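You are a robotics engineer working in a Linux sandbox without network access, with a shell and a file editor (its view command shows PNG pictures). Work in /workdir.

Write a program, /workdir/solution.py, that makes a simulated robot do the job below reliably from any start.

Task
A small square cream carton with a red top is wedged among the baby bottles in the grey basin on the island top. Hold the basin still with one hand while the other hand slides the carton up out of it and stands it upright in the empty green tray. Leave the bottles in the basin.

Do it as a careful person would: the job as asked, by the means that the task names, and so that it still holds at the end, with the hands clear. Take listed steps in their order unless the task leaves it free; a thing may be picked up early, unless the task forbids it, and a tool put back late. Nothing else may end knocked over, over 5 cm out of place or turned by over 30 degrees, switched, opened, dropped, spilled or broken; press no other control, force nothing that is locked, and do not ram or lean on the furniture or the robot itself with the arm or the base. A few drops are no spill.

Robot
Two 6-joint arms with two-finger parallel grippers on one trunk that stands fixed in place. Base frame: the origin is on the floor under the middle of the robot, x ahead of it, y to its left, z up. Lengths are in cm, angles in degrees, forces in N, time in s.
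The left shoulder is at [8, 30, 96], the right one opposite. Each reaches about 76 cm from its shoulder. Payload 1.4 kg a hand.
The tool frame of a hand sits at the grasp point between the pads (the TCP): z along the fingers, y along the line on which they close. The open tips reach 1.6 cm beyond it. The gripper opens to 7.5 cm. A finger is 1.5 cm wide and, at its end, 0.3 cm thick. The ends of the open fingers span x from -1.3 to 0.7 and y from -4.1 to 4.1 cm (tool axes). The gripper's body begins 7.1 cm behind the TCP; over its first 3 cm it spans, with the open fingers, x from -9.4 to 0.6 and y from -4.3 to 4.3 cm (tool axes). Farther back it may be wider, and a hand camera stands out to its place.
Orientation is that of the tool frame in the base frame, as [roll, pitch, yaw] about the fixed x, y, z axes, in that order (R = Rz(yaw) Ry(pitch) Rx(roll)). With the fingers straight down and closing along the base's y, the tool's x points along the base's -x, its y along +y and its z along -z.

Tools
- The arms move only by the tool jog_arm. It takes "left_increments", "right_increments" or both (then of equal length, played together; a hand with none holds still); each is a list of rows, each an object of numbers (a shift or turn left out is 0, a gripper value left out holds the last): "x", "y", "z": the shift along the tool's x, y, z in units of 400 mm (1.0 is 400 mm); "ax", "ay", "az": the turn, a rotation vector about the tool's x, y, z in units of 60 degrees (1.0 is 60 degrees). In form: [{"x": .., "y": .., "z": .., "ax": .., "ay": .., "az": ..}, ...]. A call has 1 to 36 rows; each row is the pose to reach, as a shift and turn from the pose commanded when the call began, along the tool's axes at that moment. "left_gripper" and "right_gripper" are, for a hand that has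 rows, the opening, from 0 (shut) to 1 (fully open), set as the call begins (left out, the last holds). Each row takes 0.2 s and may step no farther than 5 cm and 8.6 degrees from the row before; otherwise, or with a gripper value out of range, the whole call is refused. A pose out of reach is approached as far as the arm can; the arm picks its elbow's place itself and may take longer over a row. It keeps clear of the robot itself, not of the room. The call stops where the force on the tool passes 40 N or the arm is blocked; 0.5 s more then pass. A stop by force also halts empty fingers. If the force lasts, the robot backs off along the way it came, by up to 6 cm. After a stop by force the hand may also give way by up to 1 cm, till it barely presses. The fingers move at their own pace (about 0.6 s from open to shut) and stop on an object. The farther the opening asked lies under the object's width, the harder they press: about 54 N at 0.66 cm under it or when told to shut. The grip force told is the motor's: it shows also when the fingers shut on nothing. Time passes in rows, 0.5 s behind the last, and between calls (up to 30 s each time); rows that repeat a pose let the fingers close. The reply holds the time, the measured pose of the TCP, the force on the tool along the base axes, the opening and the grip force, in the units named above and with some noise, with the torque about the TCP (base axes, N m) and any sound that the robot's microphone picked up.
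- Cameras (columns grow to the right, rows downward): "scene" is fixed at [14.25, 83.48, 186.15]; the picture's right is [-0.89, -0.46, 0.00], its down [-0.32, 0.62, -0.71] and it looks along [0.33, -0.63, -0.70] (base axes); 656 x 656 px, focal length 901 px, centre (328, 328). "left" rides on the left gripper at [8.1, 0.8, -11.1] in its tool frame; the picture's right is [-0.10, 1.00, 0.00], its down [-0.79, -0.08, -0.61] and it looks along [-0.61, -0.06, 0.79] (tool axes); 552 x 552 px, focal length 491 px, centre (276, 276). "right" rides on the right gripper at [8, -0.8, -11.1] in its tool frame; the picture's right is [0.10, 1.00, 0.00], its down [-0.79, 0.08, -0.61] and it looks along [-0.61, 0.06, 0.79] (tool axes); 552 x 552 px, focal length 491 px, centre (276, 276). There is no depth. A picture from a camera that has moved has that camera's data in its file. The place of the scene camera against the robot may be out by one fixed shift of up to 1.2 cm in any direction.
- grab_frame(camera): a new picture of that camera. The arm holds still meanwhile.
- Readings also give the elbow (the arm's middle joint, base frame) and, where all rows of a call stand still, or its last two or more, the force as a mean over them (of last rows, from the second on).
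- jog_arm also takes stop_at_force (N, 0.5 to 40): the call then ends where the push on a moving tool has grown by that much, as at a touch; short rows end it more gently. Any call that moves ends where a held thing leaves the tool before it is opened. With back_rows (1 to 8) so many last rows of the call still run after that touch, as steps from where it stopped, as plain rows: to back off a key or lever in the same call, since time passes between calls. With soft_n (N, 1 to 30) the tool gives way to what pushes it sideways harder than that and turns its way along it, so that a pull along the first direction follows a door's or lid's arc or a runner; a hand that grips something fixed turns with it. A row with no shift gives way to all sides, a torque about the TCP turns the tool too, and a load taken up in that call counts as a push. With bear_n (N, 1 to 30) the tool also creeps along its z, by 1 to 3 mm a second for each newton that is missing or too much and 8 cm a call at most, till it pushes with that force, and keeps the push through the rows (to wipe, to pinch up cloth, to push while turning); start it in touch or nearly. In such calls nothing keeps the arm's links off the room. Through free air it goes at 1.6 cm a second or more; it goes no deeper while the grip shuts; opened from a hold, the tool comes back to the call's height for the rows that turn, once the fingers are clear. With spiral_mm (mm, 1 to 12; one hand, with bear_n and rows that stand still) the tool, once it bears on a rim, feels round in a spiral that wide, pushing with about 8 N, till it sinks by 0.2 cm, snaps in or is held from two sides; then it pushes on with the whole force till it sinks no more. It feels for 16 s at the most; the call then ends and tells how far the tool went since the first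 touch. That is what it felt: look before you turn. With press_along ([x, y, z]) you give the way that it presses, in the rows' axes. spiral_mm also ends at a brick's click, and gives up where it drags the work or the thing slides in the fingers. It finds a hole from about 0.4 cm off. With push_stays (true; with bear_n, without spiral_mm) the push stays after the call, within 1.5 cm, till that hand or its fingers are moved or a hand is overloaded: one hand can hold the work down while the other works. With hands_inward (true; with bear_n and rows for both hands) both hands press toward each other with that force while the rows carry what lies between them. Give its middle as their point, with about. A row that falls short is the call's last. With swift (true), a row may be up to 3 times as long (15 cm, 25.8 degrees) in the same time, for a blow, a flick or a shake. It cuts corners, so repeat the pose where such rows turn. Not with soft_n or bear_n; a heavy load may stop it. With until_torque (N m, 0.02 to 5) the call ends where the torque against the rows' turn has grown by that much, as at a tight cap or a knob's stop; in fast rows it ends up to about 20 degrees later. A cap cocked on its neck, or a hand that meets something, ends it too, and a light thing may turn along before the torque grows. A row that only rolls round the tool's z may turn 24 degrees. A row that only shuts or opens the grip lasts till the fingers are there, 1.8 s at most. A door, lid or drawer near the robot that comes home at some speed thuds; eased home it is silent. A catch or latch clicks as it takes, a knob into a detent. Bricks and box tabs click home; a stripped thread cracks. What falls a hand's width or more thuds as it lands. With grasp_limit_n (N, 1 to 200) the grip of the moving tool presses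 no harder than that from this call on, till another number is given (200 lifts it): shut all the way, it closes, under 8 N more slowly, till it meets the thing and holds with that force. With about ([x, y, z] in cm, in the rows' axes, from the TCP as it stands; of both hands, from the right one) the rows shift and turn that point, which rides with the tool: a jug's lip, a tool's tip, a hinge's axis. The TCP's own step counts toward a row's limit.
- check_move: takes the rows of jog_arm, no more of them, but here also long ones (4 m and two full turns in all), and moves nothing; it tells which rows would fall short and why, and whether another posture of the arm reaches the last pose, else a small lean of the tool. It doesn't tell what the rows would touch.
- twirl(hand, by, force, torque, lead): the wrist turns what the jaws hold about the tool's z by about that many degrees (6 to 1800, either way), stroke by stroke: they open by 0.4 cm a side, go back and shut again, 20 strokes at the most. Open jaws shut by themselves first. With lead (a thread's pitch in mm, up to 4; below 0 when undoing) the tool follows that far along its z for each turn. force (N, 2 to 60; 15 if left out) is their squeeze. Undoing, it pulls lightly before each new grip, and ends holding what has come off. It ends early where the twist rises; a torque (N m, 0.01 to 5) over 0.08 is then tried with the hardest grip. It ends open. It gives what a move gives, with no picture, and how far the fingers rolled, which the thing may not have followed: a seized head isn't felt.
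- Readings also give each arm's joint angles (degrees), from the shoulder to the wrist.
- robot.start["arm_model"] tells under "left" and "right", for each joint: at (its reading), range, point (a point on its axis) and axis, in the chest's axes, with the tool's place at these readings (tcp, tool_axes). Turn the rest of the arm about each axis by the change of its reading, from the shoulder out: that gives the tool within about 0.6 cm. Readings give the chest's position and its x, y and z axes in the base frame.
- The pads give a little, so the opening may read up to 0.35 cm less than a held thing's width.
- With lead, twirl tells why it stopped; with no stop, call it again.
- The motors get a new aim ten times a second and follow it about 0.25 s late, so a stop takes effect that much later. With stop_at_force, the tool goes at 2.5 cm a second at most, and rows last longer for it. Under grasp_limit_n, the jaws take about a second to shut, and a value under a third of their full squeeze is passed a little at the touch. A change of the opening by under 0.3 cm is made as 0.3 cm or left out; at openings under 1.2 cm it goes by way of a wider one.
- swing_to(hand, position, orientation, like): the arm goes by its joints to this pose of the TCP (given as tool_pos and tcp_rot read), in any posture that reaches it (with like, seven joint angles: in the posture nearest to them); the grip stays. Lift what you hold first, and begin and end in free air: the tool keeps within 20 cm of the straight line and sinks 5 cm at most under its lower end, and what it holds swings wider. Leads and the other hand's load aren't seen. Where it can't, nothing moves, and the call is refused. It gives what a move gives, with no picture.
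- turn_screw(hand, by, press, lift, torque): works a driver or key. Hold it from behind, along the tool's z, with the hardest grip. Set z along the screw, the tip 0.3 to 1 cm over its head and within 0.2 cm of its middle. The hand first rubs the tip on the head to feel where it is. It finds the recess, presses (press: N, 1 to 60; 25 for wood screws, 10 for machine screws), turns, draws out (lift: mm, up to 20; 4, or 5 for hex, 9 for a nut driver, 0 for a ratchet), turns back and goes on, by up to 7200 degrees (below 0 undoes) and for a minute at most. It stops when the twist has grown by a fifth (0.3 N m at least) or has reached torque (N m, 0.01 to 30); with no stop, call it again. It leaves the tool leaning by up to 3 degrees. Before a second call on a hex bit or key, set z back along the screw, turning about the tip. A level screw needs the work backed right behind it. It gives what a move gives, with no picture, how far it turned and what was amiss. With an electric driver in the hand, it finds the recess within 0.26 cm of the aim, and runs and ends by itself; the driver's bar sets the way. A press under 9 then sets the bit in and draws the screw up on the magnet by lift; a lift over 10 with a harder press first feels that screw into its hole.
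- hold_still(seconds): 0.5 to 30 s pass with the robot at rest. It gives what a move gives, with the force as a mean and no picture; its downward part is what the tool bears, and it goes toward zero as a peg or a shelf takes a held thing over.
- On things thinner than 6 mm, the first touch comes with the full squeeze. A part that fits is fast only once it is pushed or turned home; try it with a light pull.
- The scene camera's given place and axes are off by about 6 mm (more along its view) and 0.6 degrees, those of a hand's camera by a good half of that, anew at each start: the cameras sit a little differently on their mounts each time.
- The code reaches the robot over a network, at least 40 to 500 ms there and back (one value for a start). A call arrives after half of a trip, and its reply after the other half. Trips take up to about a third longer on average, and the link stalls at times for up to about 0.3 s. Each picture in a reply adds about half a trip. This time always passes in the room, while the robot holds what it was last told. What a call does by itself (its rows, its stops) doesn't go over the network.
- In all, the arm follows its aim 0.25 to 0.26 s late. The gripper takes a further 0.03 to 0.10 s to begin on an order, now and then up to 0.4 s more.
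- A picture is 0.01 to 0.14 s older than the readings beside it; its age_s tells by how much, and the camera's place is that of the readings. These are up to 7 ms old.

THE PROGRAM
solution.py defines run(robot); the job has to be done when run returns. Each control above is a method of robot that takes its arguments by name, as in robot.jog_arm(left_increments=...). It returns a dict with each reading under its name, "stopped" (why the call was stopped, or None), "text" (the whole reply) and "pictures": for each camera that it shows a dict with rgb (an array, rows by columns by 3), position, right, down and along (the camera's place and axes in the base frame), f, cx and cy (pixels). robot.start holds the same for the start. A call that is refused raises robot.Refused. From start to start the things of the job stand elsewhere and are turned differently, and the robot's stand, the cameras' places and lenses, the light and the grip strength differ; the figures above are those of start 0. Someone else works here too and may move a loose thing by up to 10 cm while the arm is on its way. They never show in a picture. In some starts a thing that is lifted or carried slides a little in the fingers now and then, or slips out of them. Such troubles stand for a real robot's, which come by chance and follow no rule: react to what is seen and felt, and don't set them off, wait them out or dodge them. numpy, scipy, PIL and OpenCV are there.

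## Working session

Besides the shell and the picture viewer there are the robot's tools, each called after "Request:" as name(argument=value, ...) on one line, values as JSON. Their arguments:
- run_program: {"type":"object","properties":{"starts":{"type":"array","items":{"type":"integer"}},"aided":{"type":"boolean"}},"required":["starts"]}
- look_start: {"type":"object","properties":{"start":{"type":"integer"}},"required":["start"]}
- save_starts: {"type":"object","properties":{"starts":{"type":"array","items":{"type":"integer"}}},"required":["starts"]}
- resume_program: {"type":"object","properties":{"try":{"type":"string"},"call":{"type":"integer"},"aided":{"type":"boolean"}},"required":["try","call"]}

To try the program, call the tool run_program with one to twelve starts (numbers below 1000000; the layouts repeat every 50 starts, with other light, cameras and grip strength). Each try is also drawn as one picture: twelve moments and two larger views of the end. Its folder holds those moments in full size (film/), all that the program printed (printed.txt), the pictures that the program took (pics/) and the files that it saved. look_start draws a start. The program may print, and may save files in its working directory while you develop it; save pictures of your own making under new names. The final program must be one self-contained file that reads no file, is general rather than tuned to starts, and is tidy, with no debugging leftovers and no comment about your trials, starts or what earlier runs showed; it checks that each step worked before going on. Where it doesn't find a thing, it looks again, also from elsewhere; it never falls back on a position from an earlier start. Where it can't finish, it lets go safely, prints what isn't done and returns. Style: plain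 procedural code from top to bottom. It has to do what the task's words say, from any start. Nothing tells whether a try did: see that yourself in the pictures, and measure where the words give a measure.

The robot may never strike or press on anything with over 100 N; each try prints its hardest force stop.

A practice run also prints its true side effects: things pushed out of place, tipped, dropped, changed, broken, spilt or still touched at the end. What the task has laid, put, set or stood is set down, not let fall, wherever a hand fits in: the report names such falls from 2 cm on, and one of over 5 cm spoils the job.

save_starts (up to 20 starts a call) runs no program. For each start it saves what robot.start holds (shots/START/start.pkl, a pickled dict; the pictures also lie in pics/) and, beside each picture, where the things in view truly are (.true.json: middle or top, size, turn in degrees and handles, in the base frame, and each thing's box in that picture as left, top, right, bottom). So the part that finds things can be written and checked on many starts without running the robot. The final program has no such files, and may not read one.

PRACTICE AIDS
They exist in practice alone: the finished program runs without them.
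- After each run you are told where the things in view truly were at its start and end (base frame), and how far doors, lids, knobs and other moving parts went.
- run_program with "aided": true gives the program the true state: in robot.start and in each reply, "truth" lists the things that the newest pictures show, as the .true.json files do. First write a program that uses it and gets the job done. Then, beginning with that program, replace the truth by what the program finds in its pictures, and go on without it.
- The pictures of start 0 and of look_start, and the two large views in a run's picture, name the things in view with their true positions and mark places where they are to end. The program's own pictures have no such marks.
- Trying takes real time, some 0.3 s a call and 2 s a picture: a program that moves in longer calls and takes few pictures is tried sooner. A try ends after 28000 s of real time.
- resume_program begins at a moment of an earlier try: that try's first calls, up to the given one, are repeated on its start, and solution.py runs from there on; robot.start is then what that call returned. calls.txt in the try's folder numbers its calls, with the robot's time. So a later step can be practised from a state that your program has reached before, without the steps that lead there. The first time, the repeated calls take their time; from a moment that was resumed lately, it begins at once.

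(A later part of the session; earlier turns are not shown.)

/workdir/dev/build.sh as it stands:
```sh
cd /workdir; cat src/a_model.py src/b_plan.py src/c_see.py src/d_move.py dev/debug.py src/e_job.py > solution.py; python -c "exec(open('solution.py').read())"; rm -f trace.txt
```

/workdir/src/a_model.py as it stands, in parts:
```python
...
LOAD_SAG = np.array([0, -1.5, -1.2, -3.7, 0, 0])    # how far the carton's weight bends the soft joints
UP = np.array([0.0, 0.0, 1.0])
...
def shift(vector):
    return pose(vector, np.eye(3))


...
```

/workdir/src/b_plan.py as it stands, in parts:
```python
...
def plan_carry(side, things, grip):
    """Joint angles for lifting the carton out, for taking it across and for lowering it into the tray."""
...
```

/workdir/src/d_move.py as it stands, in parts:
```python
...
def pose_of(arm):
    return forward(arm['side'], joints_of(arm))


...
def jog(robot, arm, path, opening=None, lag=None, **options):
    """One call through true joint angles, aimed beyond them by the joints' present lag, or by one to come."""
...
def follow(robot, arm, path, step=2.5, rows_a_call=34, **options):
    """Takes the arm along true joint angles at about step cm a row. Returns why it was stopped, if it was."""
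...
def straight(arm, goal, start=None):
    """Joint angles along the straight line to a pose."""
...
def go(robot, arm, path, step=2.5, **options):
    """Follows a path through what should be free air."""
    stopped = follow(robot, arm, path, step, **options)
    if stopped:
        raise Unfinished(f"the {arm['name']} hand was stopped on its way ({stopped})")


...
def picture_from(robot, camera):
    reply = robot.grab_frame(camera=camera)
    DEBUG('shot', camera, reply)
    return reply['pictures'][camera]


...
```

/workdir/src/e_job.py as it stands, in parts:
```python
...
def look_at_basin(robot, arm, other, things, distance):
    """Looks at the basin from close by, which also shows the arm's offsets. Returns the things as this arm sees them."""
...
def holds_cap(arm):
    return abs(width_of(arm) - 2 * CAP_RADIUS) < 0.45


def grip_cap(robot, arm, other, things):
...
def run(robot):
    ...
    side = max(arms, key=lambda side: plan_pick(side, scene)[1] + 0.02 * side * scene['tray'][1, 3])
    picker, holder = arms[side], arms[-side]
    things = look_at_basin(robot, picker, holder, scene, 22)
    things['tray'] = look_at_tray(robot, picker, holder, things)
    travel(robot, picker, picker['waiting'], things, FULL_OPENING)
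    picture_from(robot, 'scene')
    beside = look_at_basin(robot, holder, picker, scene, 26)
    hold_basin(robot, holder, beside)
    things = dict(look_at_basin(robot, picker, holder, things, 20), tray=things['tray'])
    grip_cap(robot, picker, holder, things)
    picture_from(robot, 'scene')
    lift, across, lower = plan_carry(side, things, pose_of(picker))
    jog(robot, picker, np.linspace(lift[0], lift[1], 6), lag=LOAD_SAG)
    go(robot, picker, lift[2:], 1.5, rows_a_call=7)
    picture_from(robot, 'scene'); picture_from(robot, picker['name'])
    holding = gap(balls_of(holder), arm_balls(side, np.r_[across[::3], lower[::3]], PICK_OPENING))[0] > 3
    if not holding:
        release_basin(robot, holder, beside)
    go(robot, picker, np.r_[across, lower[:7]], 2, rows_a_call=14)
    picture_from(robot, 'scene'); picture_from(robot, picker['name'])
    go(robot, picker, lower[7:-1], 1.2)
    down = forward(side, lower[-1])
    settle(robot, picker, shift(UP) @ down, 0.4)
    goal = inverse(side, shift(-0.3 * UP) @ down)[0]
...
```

View /workdir/runs/009_start9/film.png

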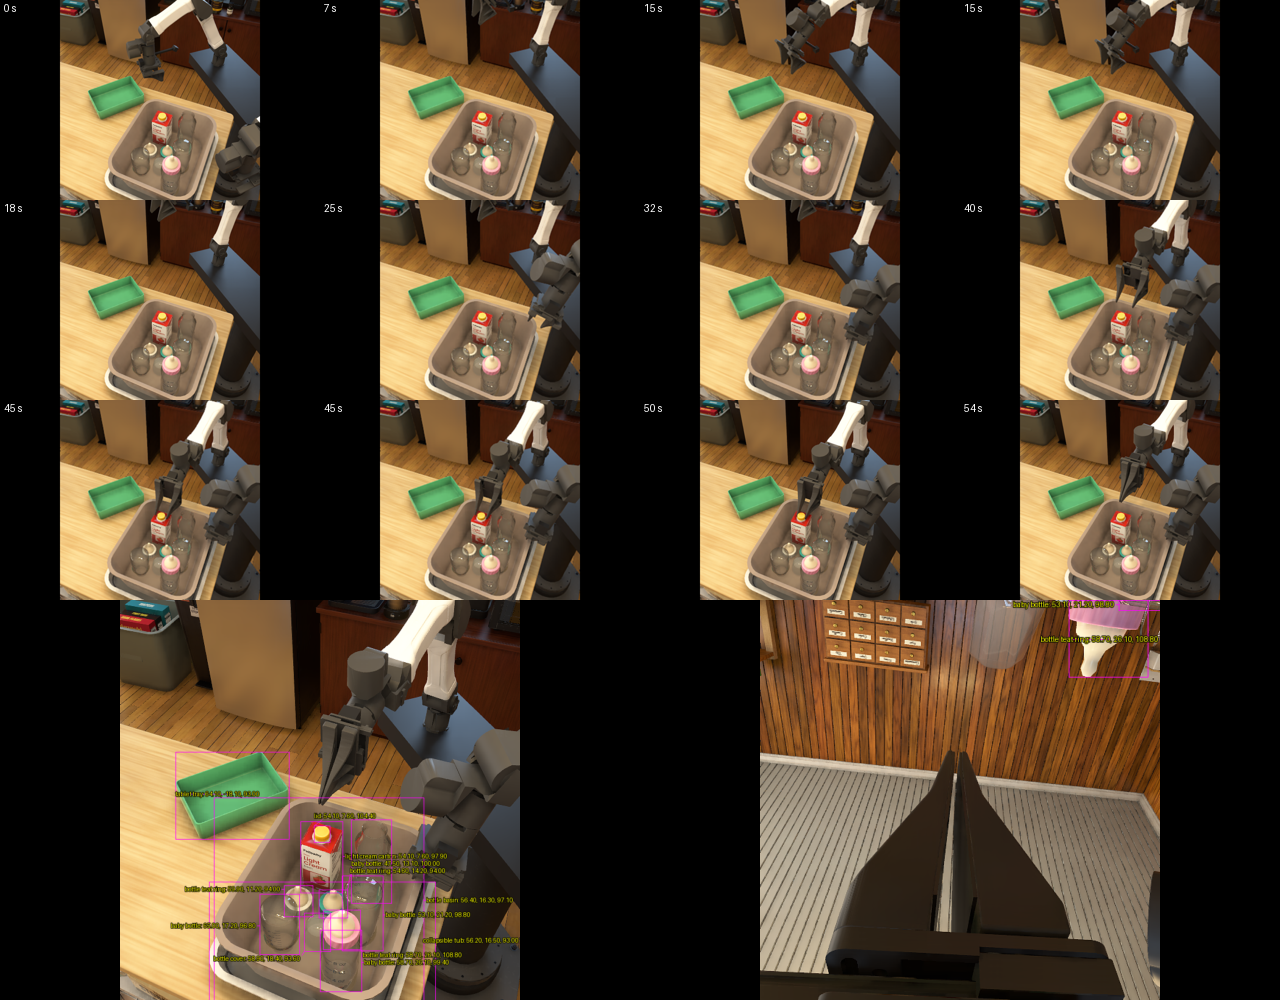

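```bash
cd /workdir && for k in 0 14 7 8 11 15; do echo == $k; grep -A12 "limit_n=25" runs/009_start$k/trace.txt | cut -c1-190| head -8; done; cat runs/009_start9/printed.txt | tail -5; tail -3 runs/009_start9/calls.txt | cut -c1-300
```

```text
== 0
t51.8 l 3 limit_n=25.00 gripper=0.00 at [ 65.   20.  104.8] err [0.1 0.1 0. ] lag [-0.   1.2  0.6  2.1  0.1  0. ] dq [0 0 0 0 0 0] Fz 1.5 w 2.61 21.2  
   truth scene bot [72.5, 24.5, 97.1] 180 0 lid [64.5, 20.0, 104.4] 90 0 tab [57.1, -12.0, 93.0] -49 0
t54.3 l 6 at [ 65.2  19.9 105.9] err [-0.   0.3  0.1] lag [ 0.4 -1.2 -1.7 -3.   0.4  0.1] dq [ 0  0 -2  2  0  0] Fz -4.8 w 2.61 21.7  
t56.5 l 7 at [ 65.2  19.3 110.8] err [-0.  -0.  -0.1] lag [ 0.3 -1.2 -1.9 -3.1  0.5  0.2] dq [ 0  0 -6  6  0  0] Fz -5.6 w 2.61 20.7  
t58.6 l 7 at [ 64.9  19.2 116.2] err [-0.3 -0.1  0.8] lag [ 0.2 -0.6 -1.5 -3.3  0.5  0.2] dq [ 0  1 -7  5  0  0] Fz -4.5 w 2.61 21.6  
t60.8 l 7 at [ 65.2  19.3 118.8] err [-0. -0.  0.] lag [ 0.1 -0.4 -1.8 -3.1  0.4  0.1] dq [ 0  2 -7  5  0  0] Fz -8.0 w 2.61 21.2  
   truth scene bot [72.5, 24.5, 97.1] -180 0 lid [64.9, 19.4, 118.2] 91 1 tab [57.1, -12.0, 93.0] -49 0
   truth left bot [72.5, 24.5, 97.1] -180 0 lid [64.9, 19.4, 118.2] 91 1 tab [57.1, -12.0, 93.0] -49 0
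== 14
t47.9 l 3 limit_n=25.00 gripper=0.00 at [ 64.5  14.3 104. ] err [0.1 0.1 0.1] lag [-0.1  1.1  0.2  0.7 -0.2  0.2] dq [0 0 0 0 0 0] Fz 2.7 w 2.56 25.5  
   truth scene bot [72.7, 19.3, 97.1] 180 0 lid [64.7, 14.7, 104.4] 89 1 tab [61.4, -16.8, 93.0] -46 0
t50.0 l 6 at [ 64.6  14.  104.8] err [-0.1  0.1 -0.2] lag [ 0.1 -1.4 -1.6 -3.6  0.1  0. ] dq [ 0  0 -2  2  0  0] Fz -5.7 w 2.56 26.4  
t51.8 l 6 at [ 64.9  13.4 109.1] err [ 0.2 -0.2 -0.8] lag [ 0.  -2.2 -1.5 -3.6  0.3 -0. ] dq [ 0 -1 -5  7  0  0] Fz -7.3 w 2.56 26.3  
t53.6 l 6 at [ 64.6  13.6 115. ] err [-0.1  0.   0.6] lag [-0.  -1.6 -1.9 -3.   0.4 -0. ] dq [ 0  0 -6  6  0  0] Fz -4.3 w 2.56 25.4  
t55.3 l 6 at [ 64.2  13.8 119.2] err [-0.5  0.2  1.2] lag [ 0.1 -0.3 -2.2 -2.7  0.5 -0.1] dq [ 0  1 -7  6  0  0] Fz -7.9 w 2.56 25.5  
   truth scene bot [72.7, 19.3, 97.1] 180 0 lid [64.3, 14.2, 119.4] 89 1 tab [61.4, -16.8, 93.0] -46 0
   truth left bot [72.7, 19.3, 97.1] 180 0 lid [64.3, 14.2, 119.4] 89 1 tab [61.4, -16.8, 93.0] -46 0
== 7
t55.0 r 3 limit_n=25.00 gripper=0.00 at [ 49.7   4.8 103.9] err [ 0.1 -0.1  0. ] lag [ 0.1  1.   0.6  1.7 -0.6  0.1] dq [0 0 0 0 0 0] Fz 2.5 w 2.62 20.9  
   truth scene bot [57.5, 9.8, 97.1] -180 0 lid [49.5, 5.4, 104.4] 90 1 tab [40.1, -20.9, 93.0] 175 0
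t57.2 r 6 at [ 49.9   4.8 104.6] err [-0.  -0.1 -0.3] lag [ 0.  -1.5 -1.6 -3.6 -0.2 -0.1] dq [ 0  0 -2  2  0  0] Fz -4.5 w 2.62 21.5  
t59.0 r 6 at [ 49.9   4.9 109.2] err [ 0.  -0.1 -0.5] lag [ 0.1 -1.7 -2.  -3.6 -0.1  0. ] dq [ 0 -1 -6  6  0  0] Fz -5.5 w 2.62 21.0  
t60.9 r 6 at [ 50.    5.  114.4] err [0.1 0.  0.3] lag [ 0.2 -1.7 -1.6 -3.3  0.1 -0. ] dq [ 0  0 -6  6  0  0] Fz -5.9 w 2.62 21.2  
t62.7 r 6 at [ 49.5   4.8 119. ] err [-0.4 -0.2  1.1] lag [ 0.1 -0.3 -2.1 -2.8  0.2 -0. ] dq [ 0  1 -6  5  0  0] Fz -6.1 w 2.62 21.2  
   truth scene bot [57.5, 9.8, 97.1] -180 0 lid [48.9, 5.4, 119.3] 90 1 tab [40.1, -20.9, 93.0] 175 0
   truth right bot [57.5, 9.8, 97.1] -180 0 lid [48.9, 5.4, 119.3] 90 1 tab [40.1, -20.9, 93.0] 175 0
== 8
t56.4 r 3 limit_n=25.00 gripper=0.00 at [ 53.4   8.1 103.7] err [-0.   0.1  0. ] lag [ 0.1  0.9  0.7  0.9  0.3 -0.1] dq [0 0 0 0 0 0] Fz 1.9 w 2.66 20.9  
   truth scene bot [58.2, 18.0, 97.1] -135 0 lid [55.7, 9.3, 104.4] 135 0 tab [65.1, -17.2, 93.0] -172 0
t58.6 r 6 at [ 53.6   8.  104.1] err [-0.2  0.  -0.6] lag [-0.2 -1.5 -1.9 -3.6 -0.3  0.1] dq [ 0  0 -1  1  0  0] Fz -6.7 w 2.66 20.8  
t60.4 r 6 at [ 54.    7.7 109.1] err [ 0.2  0.1 -0.6] lag [-0.1 -2.3 -1.7 -3.5 -0.3  0.1] dq [ 0 -1 -6  7  0  0] Fz -6.0 w 2.66 20.9  
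t62.3 r 6 at [ 53.8   7.5 114.8] err [-0.  -0.2  0.7] lag [-0.  -1.9 -1.2 -3.8 -0.3  0.2] dq [ 0  0 -6  6  0  0] Fz -5.8 w 2.66 20.1  
t64.1 r 6 at [ 53.3   7.3 118.8] err [-0.4 -0.3  1.1] lag [ 0.  -0.4 -1.8 -3.5  0.   0.1] dq [ 0  1 -7  5  0  0] Fz -7.7 w 2.66 20.9  
   truth scene bot [58.2, 18.0, 97.1] -135 0 lid [55.0, 8.4, 119.2] 136 2 tab [65.1, -17.2, 93.0] -172 0
   truth right bot [58.2, 18.0, 97.1] -135 0 lid [55.0, 8.4, 119.2] 136 2 tab [65.1, -17.2, 93.0] -172 0
== 11
t60.0 r 3 limit_n=25.00 gripper=0.00 at [ 43.9   4.  103.9] err [ 0.1 -0.1  0.1] lag [ 0.1  1.1  0.7  1.2 -0.2  0.1] dq [0 0 0 0 0 0] Fz 3.7 w 2.55 21.8  
   truth scene bot [47.4, 12.7, 97.1] -135 0 lid [44.9, 3.9, 104.4] 135 0 tab [64.3, -15.4, 93.0] 154 0
t63.1 r 6 at [ 44.1   3.9 104.3] err [-0.2 -0.1 -0.6] lag [-0.  -1.6 -1.9 -3.6  0.1 -0. ] dq [ 0  0 -2  2  0  0] Fz -3.1 w 2.55 22.0  
t65.6 r 8 at [ 44.7   3.7 111.7] err [0.1 0.  0.1] lag [ 0.  -1.8 -1.6 -3.4  0.  -0.1] dq [ 0 -1 -6  7  0  0] Fz -3.1 w 2.55 21.9  
t68.0 r 8 at [ 44.4   3.4 118.9] err [-0.2 -0.2  1. ] lag [ 0.  -1.  -1.2 -3.6 -0.  -0.1] dq [ 0  1 -7  6  0  0] Fz -6.7 w 2.55 22.5  
   truth scene bot [47.4, 12.7, 97.1] -135 0 lid [44.7, 3.2, 119.2] 136 1 tab [64.3, -15.4, 93.0] 154 0
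   truth right bot [47.4, 12.7, 97.1] -135 0 lid [44.7, 3.2, 119.2] 136 1 tab [64.3, -15.4, 93.0] 154 0
t72.5 r 12 at [ 56.3 -10.2 122. ] err [-0.3 -0.  -0.1] lag [ 0.  -0.4 -2.  -3.8  0.5  0.3] dq [-4  5 -4  1  6  1] Fz -7.0 w 2.55 22.4  
== 15
t56.4 r 3 limit_n=25.00 gripper=0.00 at [ 50.6  -2.1 103.8] err [0.1 0.1 0.1] lag [-0.1  1.   0.9  1.8  1.2 -0.4] dq [0 0 0 0 0 0] Fz 2.3 w 2.67 21.1  
   truth scene bot [52.2, 8.0, 97.1] -134 0 lid [50.3, -1.2, 104.5] 135 3 tab [62.9, -30.2, 93.0] -131 0
t59.2 r 6 at [ 50.7  -2.  104.6] err [-0.2 -0.1 -0.2] lag [-0.  -1.3 -1.8 -3.5 -0.   0. ] dq [ 0  0 -2  2  0  0] Fz -4.2 w 2.67 21.0  
t61.7 r 8 at [ 50.8  -2.1 111.3] err [ 0.1  0.1 -0.4] lag [-0.1 -1.7 -1.7 -3.5  0.  -0. ] dq [ 0 -1 -6  7  0  0] Fz -5.0 w 2.67 20.8  
t64.1 r 8 at [ 50.6  -2.5 118.7] err [-0.2 -0.3  0.8] lag [ 0.1 -1.  -1.4 -3.7  0.1 -0. ] dq [ 0  1 -7  6  0  0] Fz -3.0 w 2.66 27.2  
   truth scene bot [52.2, 8.0, 97.1] -134 0 lid [49.9, -1.7, 119.1] 134 1 tab [62.9, -30.2, 93.0] -131 0
   truth right bot [52.2, 8.0, 97.1] -134 0 lid [49.9, -1.7, 119.1] 134 1 tab [62.9, -30.2, 93.0] -131 0
t68.7 r 13 at [ 58.9 -21.1 122.6] err [-0.4  0.1 -0. ] lag [-0.2 -0.4 -2.  -4.   0.   0.2] dq [-4  3 -3  0  6  1] Fz -9.8 w 2.66 26.8  
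    go(robot, picker, lift[2:], 1.5, rows_a_call=7)
    ~~^^^^^^^^^^^^^^^^^^^^^^^^^^^^^^^^^^^^^^^^^^^^^
  File "solution.py", line 688, in go
    raise Unfinished(f"the {arm['name']} hand was stopped on its way ({stopped})")
<run_path>.Unfinished: the right hand was stopped on its way (stopped in row 4 (right hand): the held thing left the tool; the commanded pose is now the measured one)
24 50.3 s grab_frame
25 52.4 s jog_arm
26 54.4 s jog_arm
```

```bash
cd /workdir && cp src/e_job.py dev/e_job_v1.py && python - <<'E'
s=open('src/e_job.py').read()
old=s[s.index("    things = dict(look_at_basin(robot, picker, holder, things, 20)"):s.index("    picture_from(robot, 'scene'); picture_from(robot, picker['name'])\n    holding")]
new='''    for attempt in range(4):
        things = dict(look_at_basin(robot, picker, holder, things, 20), tray=things['tray'])
        grip_cap(robot, picker, holder, things)
        picture_from(robot, 'scene')
        lift, across, lower = plan_carry(side, things, pose_of(picker))
        jog(robot, picker, np.linspace(lift[0], lift[1], 6), lag=LOAD_SAG)
        for k in range(2, len(lift)):
            stopped = follow(robot, picker, lift[k:k + 1], 1.5)
            picture_from(robot, 'scene')
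            if stopped or not holds_cap(picker):
                break
        else:
            break
        go(robot, picker, straight(picker, shift(5 * UP) @ pose_of(picker)))
'''
open('src/e_job.py','w').write(s.replace(old,new))
E
sh dev/build.sh
```

```text
(no output)
```

Request:
run_program(starts=[9,5], aided=true)

```text
start 9: the program ran to its end; ended at 104 s after 71 calls; force stops 0; side effects: none; picture: runs/010_start9/film.png
truly, at the start (base frame, cm): bottle basin middle [56.1, 16.5, 97.1], turned -135.0 degrees; light cream carton middle [53.7, 7.7, 97.9], turned 135.0 degrees; tablet tray top [64.1, -18.1, 90.9], turned 7.0 degrees; baby bottle middle [47.3, 13.4, 100.0], turned -105.0 degrees; baby bottle middle [52.9, 21.5, 98.8], turned -165.0 degrees; tablet tray middle [64.1, -18.1, 93.0], turned 7.0 degrees; bottle teat ring middle [54.4, 14.4, 94.0], turned 135.0 degrees; collapsible tub middle [56.1, 16.5, 93.0], turned -135.0 degrees; baby bottle middle [58.5, 26.3, 99.4], turned 135.0 degrees; bottle cover middle [58.7, 18.5, 93.6], turned 135.0 degrees; bottle teat ring middle [58.5, 26.3, 108.8], turned 135.0 degrees; bottle teat ring middle [59.7, 11.3, 94.0], turned 135.0 degrees; lid middle [53.7, 7.7, 104.4], turned 135.0 degrees; baby bottle middle [64.8, 17.3, 96.8], turned -45.0 degrees
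truly, at the end (base frame, cm): bottle basin middle [56.4, 16.4, 97.1], turned -134.0 degrees; light cream carton middle [63.8, -18.1, 97.5], turned 103.0 degrees; tablet tray top [64.1, -18.1, 90.9], turned 8.0 degrees; bottle teat ring middle [58.6, 26.2, 108.8], turned 136.0 degrees; lid middle [63.8, -18.1, 104.0], turned 103.0 degrees; baby bottle middle [53.0, 21.3, 98.8], turned -164.0 degrees; baby bottle middle [47.5, 13.1, 100.0], turned -104.0 degrees; baby bottle middle [58.6, 26.2, 99.4], turned 136.0 degrees; tablet tray middle [64.1, -18.1, 93.0], turned 8.0 degrees; bottle teat ring middle [54.6, 14.2, 94.0], turned 136.0 degrees; bottle cover middle [58.9, 18.4, 93.6], turned 136.0 degrees; collapsible tub middle [56.2, 16.5, 93.0], turned -135.0 degrees; baby bottle middle [65.0, 17.2, 96.8], turned -44.0 degrees; bottle teat ring middle [59.9, 11.2, 94.0], turned 136.0 degrees

start 5: the program ran to its end; ended at 115 s after 73 calls; force stops 0; side effects: none; picture: runs/010_start5/film.png
truly, at the start (base frame, cm): bottle basin middle [47.6, -5.4, 97.1], turned -45.0 degrees; light cream carton middle [56.4, -7.9, 97.9], turned -135.0 degrees; tablet tray top [73.9, 7.6, 90.9], turned -162.0 degrees; baby bottle middle [42.6, -8.7, 98.8], turned -75.0 degrees; baby bottle middle [50.8, -14.3, 100.0], turned -15.0 degrees; baby bottle middle [37.8, -3.0, 99.4], turned -135.0 degrees; collapsible tub middle [47.6, -5.4, 93.0], turned -45.0 degrees; bottle teat ring middle [49.8, -7.2, 94.0], turned -135.0 degrees; bottle cover middle [45.6, -2.9, 93.6], turned -135.0 degrees; baby bottle middle [46.9, 3.2, 96.8], turned 45.0 degrees; foil box middle [47.4, 7.8, 69.2], turned -135.0 degrees; bottle teat ring middle [37.8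, -3.0, 108.8], turned -135.0 degrees; storage bags box middle [59.0, 30.8, 69.2], turned -139.0 degrees; food bags box middle [62.6, 19.4, 79.2], turned -143.0 degrees; bottle teat ring middle [52.8, -1.9, 94.0], turned -135.0 degrees; lid middle [56.4, -7.9, 104.4], turned -135.0 degrees
truly, at the end (base frame, cm): bottle basin middle [47.5, -5.5, 97.1], turned -45.0 degrees; light cream carton middle [71.8, 6.2, 97.5], turned -122.0 degrees; tablet tray top [73.9, 7.6, 90.9], turned -162.0 degrees; bottle teat ring middle [37.8, -3.2, 108.8], turned -135.0 degrees; baby bottle middle [42.6, -8.8, 98.8], turned -75.0 degrees; baby bottle middle [50.7, -14.4, 100.0], turned -15.0 degrees; baby bottle middle [37.8, -3.2, 99.4], turned -135.0 degrees; baby bottle middle [46.8, 3.1, 96.8], turned 46.0 degrees; bottle teat ring middle [49.7, -7.3, 94.0], turned -135.0 degrees; bottle cover middle [45.5, -3.0, 93.6], turned -135.0 degrees; collapsible tub middle [47.6, -5.5, 93.0], turned -45.0 degrees
```

```bash
cd /workdir && for k in 9 5; do echo == $k; sed -n '/limit_n=25/,$p' runs/010_start$k/trace.txt | sed 's/bot \[[^]]*\] [-0-9]* 0//; s/tab \[.*//; s/dq \[[^]]*\]//' | cut -c1-170| head -75; done
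```

```text
== 9
t51.2 r 3 limit_n=25.00 gripper=0.00 at [ 52.1   6.8 103.8] err [-0.1  0.1  0. ] lag [ 0.   0.9  0.9  0.9  0.5 -0.1]  Fz 2.8 w 2.65 21.2  
   truth scene  lid [53.9, 7.6, 104.4] 136 0 
t53.7 r 6 at [ 52.3   6.8 104.8] err [-0.1 -0.2 -0.1] lag [ 0.  -1.1 -1.5 -4.  -0.1  0. ]  Fz -5.5 w 2.65 21.3  
t54.8 r 2 at [ 52.6   6.8 105.8] err [-0.1  0.2 -0.1] lag [-0.3 -1.2 -1.7 -3.7 -0.6 -0.1]  Fz -5.3 w 2.65 20.7  
   truth scene  lid [54.2, 7.8, 106.0] 136 0 
t56.3 r 3 at [ 52.8   6.5 106.1] err [ 0.1 -0.1 -0.7] lag [-0.1 -1.7 -2.2 -3.4 -0.2 -0.1]  Fz -6.1 w 2.65 20.6  
   truth scene  lid [54.3, 7.5, 106.3] 136 1 
t57.8 r 3 at [ 52.9   6.6 107.4] err [ 0.1  0.  -0.4] lag [ 0.  -2.3 -1.6 -4.1  0.1 -0.1]  Fz -6.7 w 2.65 20.7  
   truth scene  lid [54.4, 7.6, 107.6] 136 1 
t59.2 r 2 at [ 52.8   6.6 109. ] err [0.1 0.  0.2] lag [ 0.  -2.2 -1.6 -3.7 -0.1 -0.1]  Fz -5.6 w 2.65 20.7  
   truth scene  lid [54.5, 7.4, 109.3] 135 0 
t60.7 r 3 at [ 52.8   6.5 109.8] err [ 0.1 -0.1 -0. ] lag [ 0.1 -2.3 -1.7 -3.6 -0.2 -0. ]  Fz -4.8 w 2.65 20.8  
   truth scene  lid [54.4, 7.4, 110.0] 135 0 
t62.2 r 3 at [ 52.7   6.6 110.9] err [-0. -0.  0.] lag [ 0.2 -2.2 -1.5 -3.8 -0.1  0. ]  Fz -4.7 w 2.65 21.4  
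   truth scene  lid [54.3, 7.4, 111.1] 136 1 
t63.5 r 2 at [ 52.7   6.6 111.7] err [-0.   0.  -0.1] lag [ 0.1 -2.2 -1.8 -3.6 -0.1  0.1]  Fz -5.7 w 2.65 20.6  
   truth scene  lid [54.3, 7.4, 111.9] 136 0 
t65.0 r 3 at [ 52.7   6.6 112.9] err [-0.1  0.   0.1] lag [ 0.1 -2.2 -1.7 -3.7  0.   0.1]  Fz -5.1 w 2.65 21.5  
   truth scene  lid [54.3, 7.4, 113.2] 136 0 
t66.5 r 3 at [ 52.7   6.6 114. ] err [-0.  -0.   0.2] lag [ 0.2 -1.9 -1.8 -3.5  0.2  0.2]  Fz -5.6 w 2.65 20.2  
   truth scene  lid [54.2, 7.3, 114.2] 136 0 
t68.0 r 3 at [ 52.6   6.5 115.2] err [-0.1 -0.1  0.4] lag [ 0.1 -1.5 -1.9 -3.4  0.2  0.2]  Fz -5.6 w 2.65 20.5  
   truth scene  lid [54.1, 7.3, 115.5] 136 0 
t69.6 r 3 at [ 52.5   6.4 116.4] err [-0.2 -0.3  0.5] lag [ 0.3 -0.7 -2.3 -3.3  0.3  0. ]  Fz -4.6 w 2.65 20.3  
   truth scene  lid [54.0, 7.2, 116.7] 136 0 
t71.2 r 3 at [ 52.6   6.5 117.3] err [-0.2 -0.1  0.5] lag [ 0.3 -0.2 -2.3 -3.3  0.3 -0.1]  Fz -7.2 w 2.65 20.7  
   truth scene  lid [54.0, 7.2, 117.7] 136 0 
t72.7 r 3 at [ 52.8   6.7 117.8] err [ 0.   0.1 -0.1] lag [ 0.2 -0.4 -2.1 -3.4  0.3 -0.3]  Fz -7.8 w 2.65 20.7  
   truth scene  lid [54.2, 7.4, 118.1] 136 1 
   truth scene  lid [54.2, 7.4, 118.1] 135 1 
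   truth right  lid [54.2, 7.4, 118.1] 135 1 
t76.3 r 11 at [ 58.9 -10.4 120.6] err [ 0.4  0.5 -0.8] lag [-0.1 -2.1 -0.3 -4.9  0.4  0.3]  Fz -1.2 w 2.65 20.6  
t79.1 r 11 at [ 61.1 -18.8 111.8] err [-0.2 -0.2  0.4] lag [-0.1 -1.4 -0.9 -4.7  0.1  0.2]  Fz 0.5 w 2.65 20.7  
   truth scene  lid [63.0, -18.3, 112.2] 103 0 
   truth right  lid [63.0, -18.3, 112.2] 103 0 
t82.3 r 10 at [ 61.  -18.8 105.2] err [-0.3 -0.1  0.8] lag [-0.1 -0.2 -1.4 -4.4 -0.2  0. ]  Fz -1.0 w 2.65 20.9  
t83.4 r 2 at [ 61.2 -18.7 103.9] err [-0.1 -0.  -0.5] lag [-0.  -0.4 -1.9 -4.2 -0.  -0.1]  Fz -2.2 w 2.65 20.4  
t84.5 r 2 at [ 61.3 -18.6 104.2] err [-0.   0.  -0.2] lag [ 0.  -0.6 -1.9 -4.4  0.2 -0. ]  Fz -4.1 w 2.65 20.2  
t85.9 r 4 at [ 61.6 -18.6 104. ] err [0.3 0.1 0.9] lag [-0.1 -0.5 -0.7 -4.6 -0.  -0.1]  Fz -0.7 w 2.65 20.0  
t88.2 r 8 at [ 61.5 -18.6 103.4] err [0.2 0.  0.2] lag [ 0.  -0.2  0.1  0.7  0.1 -0. ]  Fz -0.1 w 2.65 20.8  
   truth scene  lid [63.7, -18.2, 104.0] 103 0 
t90.0 r 3 gripper=1.00 at [ 61.5 -18.6 103.4] err [0. 0. 0.] lag [ 0.  -0.2  0.1  0.7  0.1 -0. ]  Fz 0.3 w 7.51 0.0  
t92.5 r 8 at [ 55.9 -19.8 107.2] err [ 0.2  0.  -0.2] lag [-0.  -0.7  0.6  0.3 -0.1 -0. ]  Fz 0.3 w 7.51 0.2  
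t96.4 r 16 gripper=1.00 at [ 39.7 -29.9 119.6] err [-0.1  0.2 -0.4] lag [-0.1 -0.3 -0.4  0.5  0.3 -0.1]  Fz -1.7 w 7.51 0.1  
t97.9 l 3 gripper=0.53 at [ 41.3  19.8 102.4] err [ 0.1 -0.1 -0. ] lag [-0.  -0.1 -0.1 -0.7 -0.1  0.5]  Fz -1.0 w 4.01 0.1  
t100.4 l 9 at [ 39.9  19.4 109.3] err [ 0.2 -0.1  0.2] lag [ 0.   0.5 -0.7  0.4  0.2  0.1]  Fz -3.9 w 4.01 0.0  
t103.8 l 14 gripper=0.53 at [ 30.8  30.1 120.2] err [0.  0.  0.2] lag [-0.  -0.4  0.8 -0.8 -0.  -0.1]  Fz 1.3 w 4.01 0.1  
   truth scene  lid [63.8, -18.1, 104.0] 103 0 
fit standing {'carton': 0.91} [72, 72, 67]
tray [ 63.48 -20.28   7.87] 0.44 0.72
end [-0.05  0.68 -0.31]
== 5
t56.7 l 3 limit_n=25.00 gripper=0.00 at [ 55.5  -6.3 103.9] err [ 0.  -0.   0.1] lag [-0.1  1.   0.6  1.8 -0.1 -0. ]  Fz 2.3 w 2.65 22.2  
   truth scene  lid [56.5, -7.9, 104.4] -135 1 
t59.2 l 6 at [ 55.6  -6.4 105.2] err [-0.3  0.1  0.3] lag [-0.1 -0.8 -1.8 -3.7 -0.2  0.2]  Fz -3.4 w 2.65 22.8  
t60.5 l 3 at [ 55.4  -6.6 106.2] err [0.2 0.2 0.3] lag [ 0.2 -0.7 -1.7 -3.4  0.1  0.4]  Fz -5.0 w 2.65 22.0  
   truth scene  lid [56.5, -8.0, 106.4] -135 2 
t62.5 l 5 at [ 55.6  -7.3 107. ] err [-0.1 -0.   0.1] lag [ 0.2 -0.3 -2.3 -2.9  0.5  0.2]  Fz -5.2 w 2.63 22.5  
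   truth scene  lid [56.7, -8.8, 107.2] -135 5 
t64.0 l 2 at [ 55.4  -7.1 106.9] err [ 0.2 -0.3 -1. ] lag [ 0.1 -1.7 -1.7 -3.   0.3  0.2]  Fz -4.4 w 2.63 22.6  
   truth scene  lid [56.5, -8.6, 106.9] -135 6 
t65.8 l 3 at [ 55.5  -7.  108.9] err [-0.1 -0.2 -0. ] lag [-0.2 -1.9 -1.1 -3.8  0.1  0. ]  Fz -5.0 w 2.63 22.0  
   truth scene  lid [56.5, -8.6, 109.0] -135 6 
t67.2 l 2 at [ 55.6  -6.9 109.5] err [-0.1 -0.1 -0.4] lag [-0.3 -1.9 -1.8 -3.3 -0.  -0. ]  Fz -6.3 w 2.63 22.9  
   truth scene  lid [56.4, -8.6, 109.6] -135 5 
t68.8 l 3 at [ 55.7  -6.6 111.3] err [0.  0.2 0.4] lag [-0.1 -1.5 -1.9 -3.3  0.2 -0.2]  Fz -5.5 w 2.63 22.2  
   truth scene  lid [56.5, -8.3, 111.3] -135 5 
t70.5 l 3 at [ 55.5  -6.7 112.9] err [-0.2  0.2  1. ] lag [-0.  -0.6 -2.  -3.   0.4 -0.3]  Fz -6.0 w 2.63 22.9  
   truth scene  lid [56.5, -8.3, 113.0] -135 4 
t72.2 l 3 at [ 55.7  -6.7 113.1] err [0.1 0.1 0.2] lag [ 0.1 -0.2 -2.4 -2.4  0.3 -0.2]  Fz -6.4 w 2.63 21.9  
   truth scene  lid [56.6, -8.3, 113.3] -134 5 
t73.6 l 2 at [ 55.7  -6.9 113.6] err [ 0.  -0.1 -0.3] lag [ 0.1 -0.9 -1.6 -3.4  0.4 -0.2]  Fz -4.9 w 2.63 22.5  
   truth scene  lid [56.7, -8.3, 113.7] -134 4 
t75.2 l 3 at [ 55.6  -6.8 115.1] err [-0.1  0.   0.2] lag [ 0.1 -0.6 -1.6 -3.5  0.4 -0.1]  Fz -5.8 w 2.63 22.6  
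   truth scene  lid [56.6, -8.2, 115.3] -134 3 
t76.8 l 3 at [ 55.7  -6.8 116.1] err [0.  0.  0.2] lag [ 0.1 -0.6 -1.2 -3.5  0.3 -0.1]  Fz -6.6 w 2.63 22.2  
   truth scene  lid [56.7, -8.3, 116.3] -134 3 
t78.4 l 3 at [ 55.6  -6.8 116.8] err [-0.   0.  -0.1] lag [ 0.  -0.2 -2.4 -2.7  0.  -0.1]  Fz -7.3 w 2.63 22.2  
   truth scene  lid [56.7, -8.2, 116.9] -134 3 
t80.2 l 4 at [ 55.5  -6.8 118. ] err [-0.1  0.   0.1] lag [-0.1  0.2 -3.1 -2.3 -0.2  0. ]  Fz -7.3 w 2.63 22.4  
   truth scene  lid [56.5, -8.3, 118.1] -134 4 
   truth scene  lid [56.5, -8.3, 118.1] -134 4 
   truth left  lid [56.5, -8.3, 118.1] -134 4 
t83.9 l 10 at [ 65.3   6.3 119.4] err [-0.1 -0.  -0.3] lag [-0.2 -1.  -0.2 -5.6 -0.4 -0.2]  Fz -7.3 w 2.63 21.9  
t86.4 l 9 at [ 69.    8.6 112.3] err [0.1 0.2 0.7] lag [ 0.1 -0.3 -0.9 -4.1  0.1 -0. ]  Fz -0.7 w 2.63 22.6  
   truth scene  lid [70.2, 7.0, 112.5] -123 1 
   truth left  lid [70.2, 7.0, 112.5] -123 1 
t90.0 l 11 at [ 70.5   7.8 104. ] err [ 0.  -0.1 -0.5] lag [ 0.2 -0.7 -1.2 -3.8  0.5  0.2]  Fz -0.2 w 2.63 22.4  
t91.1 l 2 at [ 70.5   7.8 104. ] err [ 0.  -0.  -0.5] lag [ 0.2 -1.1 -1.4 -3.6  0.5  0.3]  Fz -3.8 w 2.63 22.5  
t92.2 l 2 at [ 70.5   7.9 104.1] err [ 0.   0.  -0.4] lag [ 0.1 -1.4 -1.3 -3.8  0.2  0.3]  Fz -3.1 w 2.63 22.7  
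t93.3 l 2 at [ 70.5   7.8 104.2] err [ 0.1 -0.  -0.3] lag [ 0.1 -1.8 -0.9 -4.2 -0.1  0.2]  Fz -4.0 w 2.63 21.7  
t94.8 l 4 at [ 70.7   7.8 104. ] err [ 0.2 -0.1  0.8] lag [ 0.  -1.8 -0.3 -3.6 -0.1  0. ]  Fz -0.5 w 2.63 22.5  
t97.2 l 8 at [ 70.7   7.7 103.7] err [ 0.2 -0.1  0.5] lag [-0.1 -0.1  0.1  1.3 -0.1  0.1]  Fz -1.3 w 2.65 22.6  
   truth scene  lid [71.9, 6.3, 104.0] -122 1 
t99.2 l 3 gripper=1.00 at [ 70.6   7.8 103.6] err [-0.1  0.1 -0.1] lag [-0.  -0.   0.   1.  -0.1  0.1]  Fz -0.2 w 7.49 0.1  
t101.7 l 9 at [ 65.    9.6 106.8] err [-0.1  0.1 -1. ] lag [ 0.  -0.6  0.  -0.1  0.1  0.1]  Fz 0.9 w 7.49 0.1  
t106.7 l 21 gripper=1.00 at [ 30.7  29.9 120.8] err [ 0.1 -0.1  0.8] lag [-0.3 -0.2  0.7  0.7 -0.2  0.2]  Fz 1.7 w 7.49 0.1  
t108.2 r 3 gripper=0.53 at [ 44.5 -19.1 102.6] err [-0. -0. -0.] lag [-0.2 -0.6  0.4 -0.3 -0.2 -0.4]  Fz 1.4 w 4.03 0.0  
t110.9 r 10 at [ 42.8 -19.2 109.5] err [-0.1 -0.3  0.3] lag [ 0.3  0.5 -0.7  0.5  0.3  0.5]  Fz -3.7 w 4.03 0.1  
t114.7 r 15 gripper=0.53 at [ 30.5 -29.9 120.2] err [0.2 0.1 0.2] lag [-0.1 -0.8  1.1 -0.6 -0.1 -0.1]  Fz 2.2 w 4.03 0.1  
   truth scene 
fit standing {'carton': 0.96} [44, 67, 69, 8, 10, 9]
tray [73.54  6.81 17.52] 0.5 0.75
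end [-2.66 -0.27 -0.15]
```

```bash
cd /workdir && python - <<'E'
s=open('src/e_job.py').read()
old=s[s.index("        for k in range(2, len(lift)):"):s.index("        go(robot, picker, straight(picker, shift(5 * UP)")]
new='''        stopped = follow(robot, picker, lift[2:], 1.5, rows_a_call=7)
        picture_from(robot, 'scene')
        if not stopped and holds_cap(picker):
            break
'''
open('src/e_job.py','w').write(s.replace(old,new))
E
sh dev/build.sh
```

```text
(no output)
```

Request:
run_program(starts=[9,5,59,55], aided=true)

```text
start 9: the program ran to its end; ended at 86 s after 46 calls; force stops 0; side effects: none; picture: runs/011_start9/film.png
truly, at the start (base frame, cm): bottle basin middle [56.1, 16.5, 97.1], turned -135.0 degrees; light cream carton middle [53.7, 7.7, 97.9], turned 135.0 degrees; tablet tray top [64.1, -18.1, 90.9], turned 7.0 degrees; baby bottle middle [47.3, 13.4, 100.0], turned -105.0 degrees; baby bottle middle [52.9, 21.5, 98.8], turned -165.0 degrees; tablet tray middle [64.1, -18.1, 93.0], turned 7.0 degrees; bottle teat ring middle [54.4, 14.4, 94.0], turned 135.0 degrees; collapsible tub middle [56.1, 16.5, 93.0], turned -135.0 degrees; baby bottle middle [58.5, 26.3, 99.4], turned 135.0 degrees; bottle cover middle [58.7, 18.5, 93.6], turned 135.0 degrees; bottle teat ring middle [58.5, 26.3, 108.8], turned 135.0 degrees; bottle teat ring middle [59.7, 11.3, 94.0], turned 135.0 degrees; lid middle [53.7, 7.7, 104.4], turned 135.0 degrees; baby bottle middle [64.8, 17.3, 96.8], turned -45.0 degrees
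truly, at the end (base frame, cm): bottle basin middle [56.4, 16.4, 97.1], turned -134.0 degrees; light cream carton middle [63.4, -18.4, 97.5], turned 101.0 degrees; tablet tray top [64.1, -18.1, 90.9], turned 7.0 degrees; bottle teat ring middle [58.6, 26.2, 108.8], turned 136.0 degrees; lid middle [63.4, -18.4, 104.0], turned 101.0 degrees; baby bottle middle [53.0, 21.3, 98.8], turned -164.0 degrees; baby bottle middle [47.5, 13.2, 100.0], turned -104.0 degrees; baby bottle middle [58.6, 26.2, 99.4], turned 136.0 degrees; bottle teat ring middle [54.6, 14.2, 94.0], turned 136.0 degrees; tablet tray middle [64.1, -18.1, 93.0], turned 7.0 degrees; bottle cover middle [58.8, 18.4, 93.6], turned 136.0 degrees; collapsible tub middle [56.2, 16.6, 93.0], turned -135.0 degrees; baby bottle middle [64.9, 17.2, 96.8], turned -44.0 degrees; bottle teat ring middle [59.9, 11.2, 94.0], turned 136.0 degrees

start 5: the program ran to its end; ended at 128 s after 68 calls; force stops 0; side effects: none; picture: runs/011_start5/film.png
truly, at the start (base frame, cm): bottle basin middle [47.6, -5.4, 97.1], turned -45.0 degrees; light cream carton middle [56.4, -7.9, 97.9], turned -135.0 degrees; tablet tray top [73.9, 7.6, 90.9], turned -162.0 degrees; baby bottle middle [42.6, -8.7, 98.8], turned -75.0 degrees; baby bottle middle [50.8, -14.3, 100.0], turned -15.0 degrees; baby bottle middle [37.8, -3.0, 99.4], turned -135.0 degrees; collapsible tub middle [47.6, -5.4, 93.0], turned -45.0 degrees; bottle teat ring middle [49.8, -7.2, 94.0], turned -135.0 degrees; bottle cover middle [45.6, -2.9, 93.6], turned -135.0 degrees; baby bottle middle [46.9, 3.2, 96.8], turned 45.0 degrees; foil box middle [47.4, 7.8, 69.2], turned -135.0 degrees; bottle teat ring middle [37.8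, -3.0, 108.8], turned -135.0 degrees; storage bags box middle [59.0, 30.8, 69.2], turned -139.0 degrees; food bags box middle [62.6, 19.4, 79.2], turned -143.0 degrees; bottle teat ring middle [52.8, -1.9, 94.0], turned -135.0 degrees; lid middle [56.4, -7.9, 104.4], turned -135.0 degrees
truly, at the end (base frame, cm): bottle basin middle [47.6, -5.5, 97.1], turned -45.0 degrees; light cream carton middle [71.7, 6.0, 97.5], turned -122.0 degrees; tablet tray top [73.9, 7.6, 90.9], turned -162.0 degrees; bottle teat ring middle [37.8, -3.0, 108.8], turned -135.0 degrees; baby bottle middle [42.6, -8.7, 98.8], turned -75.0 degrees; baby bottle middle [50.7, -14.3, 100.0], turned -15.0 degrees; baby bottle middle [37.8, -3.0, 99.4], turned -135.0 degrees; baby bottle middle [47.1, 3.1, 96.8], turned 47.0 degrees; bottle teat ring middle [49.7, -7.3, 94.0], turned -135.0 degrees; bottle cover middle [45.6, -2.9, 93.6], turned -135.0 degrees; collapsible tub middle [47.6, -5.5, 93.0], turned -45.0 degrees

start 59: the program ran to its end; ended at 93 s after 48 calls; force stops 0; side effects: none; picture: runs/011_start59/film.png
truly, at the start (base frame, cm): bottle basin middle [56.1, 16.5, 97.1], turned -135.0 degrees; light cream carton middle [53.7, 7.7, 97.9], turned 135.0 degrees; tablet tray top [64.1, -18.1, 90.9], turned 7.0 degrees; baby bottle middle [47.3, 13.4, 100.0], turned -105.0 degrees; baby bottle middle [52.9, 21.5, 98.8], turned -165.0 degrees; tablet tray middle [64.1, -18.1, 93.0], turned 7.0 degrees; bottle teat ring middle [54.4, 14.4, 94.0], turned 135.0 degrees; collapsible tub middle [56.1, 16.5, 93.0], turned -135.0 degrees; baby bottle middle [58.5, 26.3, 99.4], turned 135.0 degrees; bottle cover middle [58.7, 18.5, 93.6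], turned 135.0 degrees; bottle teat ring middle [58.5, 26.3, 108.8], turned 135.0 degrees; bottle teat ring middle [59.7, 11.3, 94.0], turned 135.0 degrees; lid middle [53.7, 7.7, 104.4], turned 135.0 degrees; baby bottle middle [64.8, 17.3, 96.8], turned -45.0 degrees
truly, at the end (base frame, cm): bottle basin middle [56.3, 16.4, 97.1], turned -135.0 degrees; light cream carton middle [63.5, -18.0, 97.5], turned 103.0 degrees; tablet tray top [64.1, -18.1, 90.9], turned 8.0 degrees; bottle teat ring middle [58.7, 26.2, 108.8], turned 135.0 degrees; lid middle [63.5, -18.0, 104.0], turned 103.0 degrees; baby bottle middle [53.0, 21.4, 98.8], turned -165.0 degrees; baby bottle middle [47.4, 13.2, 100.0], turned -105.0 degrees; baby bottle middle [58.7, 26.2, 99.4], turned 135.0 degrees; bottle teat ring middle [54.5, 14.3, 94.0], turned 135.0 degrees; tablet tray middle [64.1, -18.1, 93.0], turned 8.0 degrees; bottle cover middle [58.8, 18.4, 93.6], turned 135.0 degrees; collapsible tub middle [56.2, 16.5, 93.0], turned -135.0 degrees; baby bottle middle [64.9, 17.2, 96.8], turned -45.0 degrees; bottle teat ring middle [59.8, 11.2, 94.0], turned 135.0 degrees

start 55: the program ran to its end; ended at 101 s after 57 calls; force stops 0; side effects: none; picture: runs/011_start55/film.png
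truly, at the start (base frame, cm): bottle basin middle [47.6, -5.4, 97.1], turned -45.0 degrees; light cream carton middle [56.4, -7.9, 97.9], turned -135.0 degrees; tablet tray top [73.9, 7.6, 90.9], turned -162.0 degrees; baby bottle middle [42.6, -8.7, 98.8], turned -75.0 degrees; baby bottle middle [50.8, -14.3, 100.0], turned -15.0 degrees; baby bottle middle [37.8, -3.0, 99.4], turned -135.0 degrees; collapsible tub middle [47.6, -5.4, 93.0], turned -45.0 degrees; bottle teat ring middle [49.8, -7.2, 94.0], turned -135.0 degrees; bottle cover middle [45.6, -2.9, 93.6], turned -135.0 degrees; baby bottle middle [46.9, 3.2, 96.8], turned 45.0 degrees; foil box middle [47.4, 7.8, 69.2], turned -135.0 degrees; bottle teat ring middle [37.8, -3.0, 108.8], turned -135.0 degrees; storage bags box middle [59.0, 30.8, 69.2], turned -139.0 degrees; food bags box middle [62.6, 19.4, 79.2], turned -143.0 degrees; lid middle [56.4, -7.9, 104.4], turned -135.0 degrees; cling wrap box middle [64.7, 20.2, 70.5], turned -135.0 degrees
truly, at the end (base frame, cm): bottle basin middle [47.8, -5.3, 97.1], turned -45.0 degrees; light cream carton middle [72.3, 6.5, 97.5], turned -60.0 degrees; tablet tray top [73.9, 7.6, 90.9], turned -162.0 degrees; bottle teat ring middle [38.0, -2.9, 108.8], turned -135.0 degrees; baby bottle middle [42.8, -8.5, 98.8], turned -75.0 degrees; baby bottle middle [50.9, -14.2, 100.0], turned -15.0 degrees; baby bottle middle [38.0, -2.9, 99.4], turned -135.0 degrees; baby bottle middle [47.0, 3.3, 96.8], turned 45.0 degrees; bottle teat ring middle [49.9, -7.1, 94.0], turned -135.0 degrees; bottle cover middle [45.8, -2.8, 93.6], turned -135.0 degrees; collapsible tub middle [47.6, -5.4, 93.0], turned -45.0 degrees
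```

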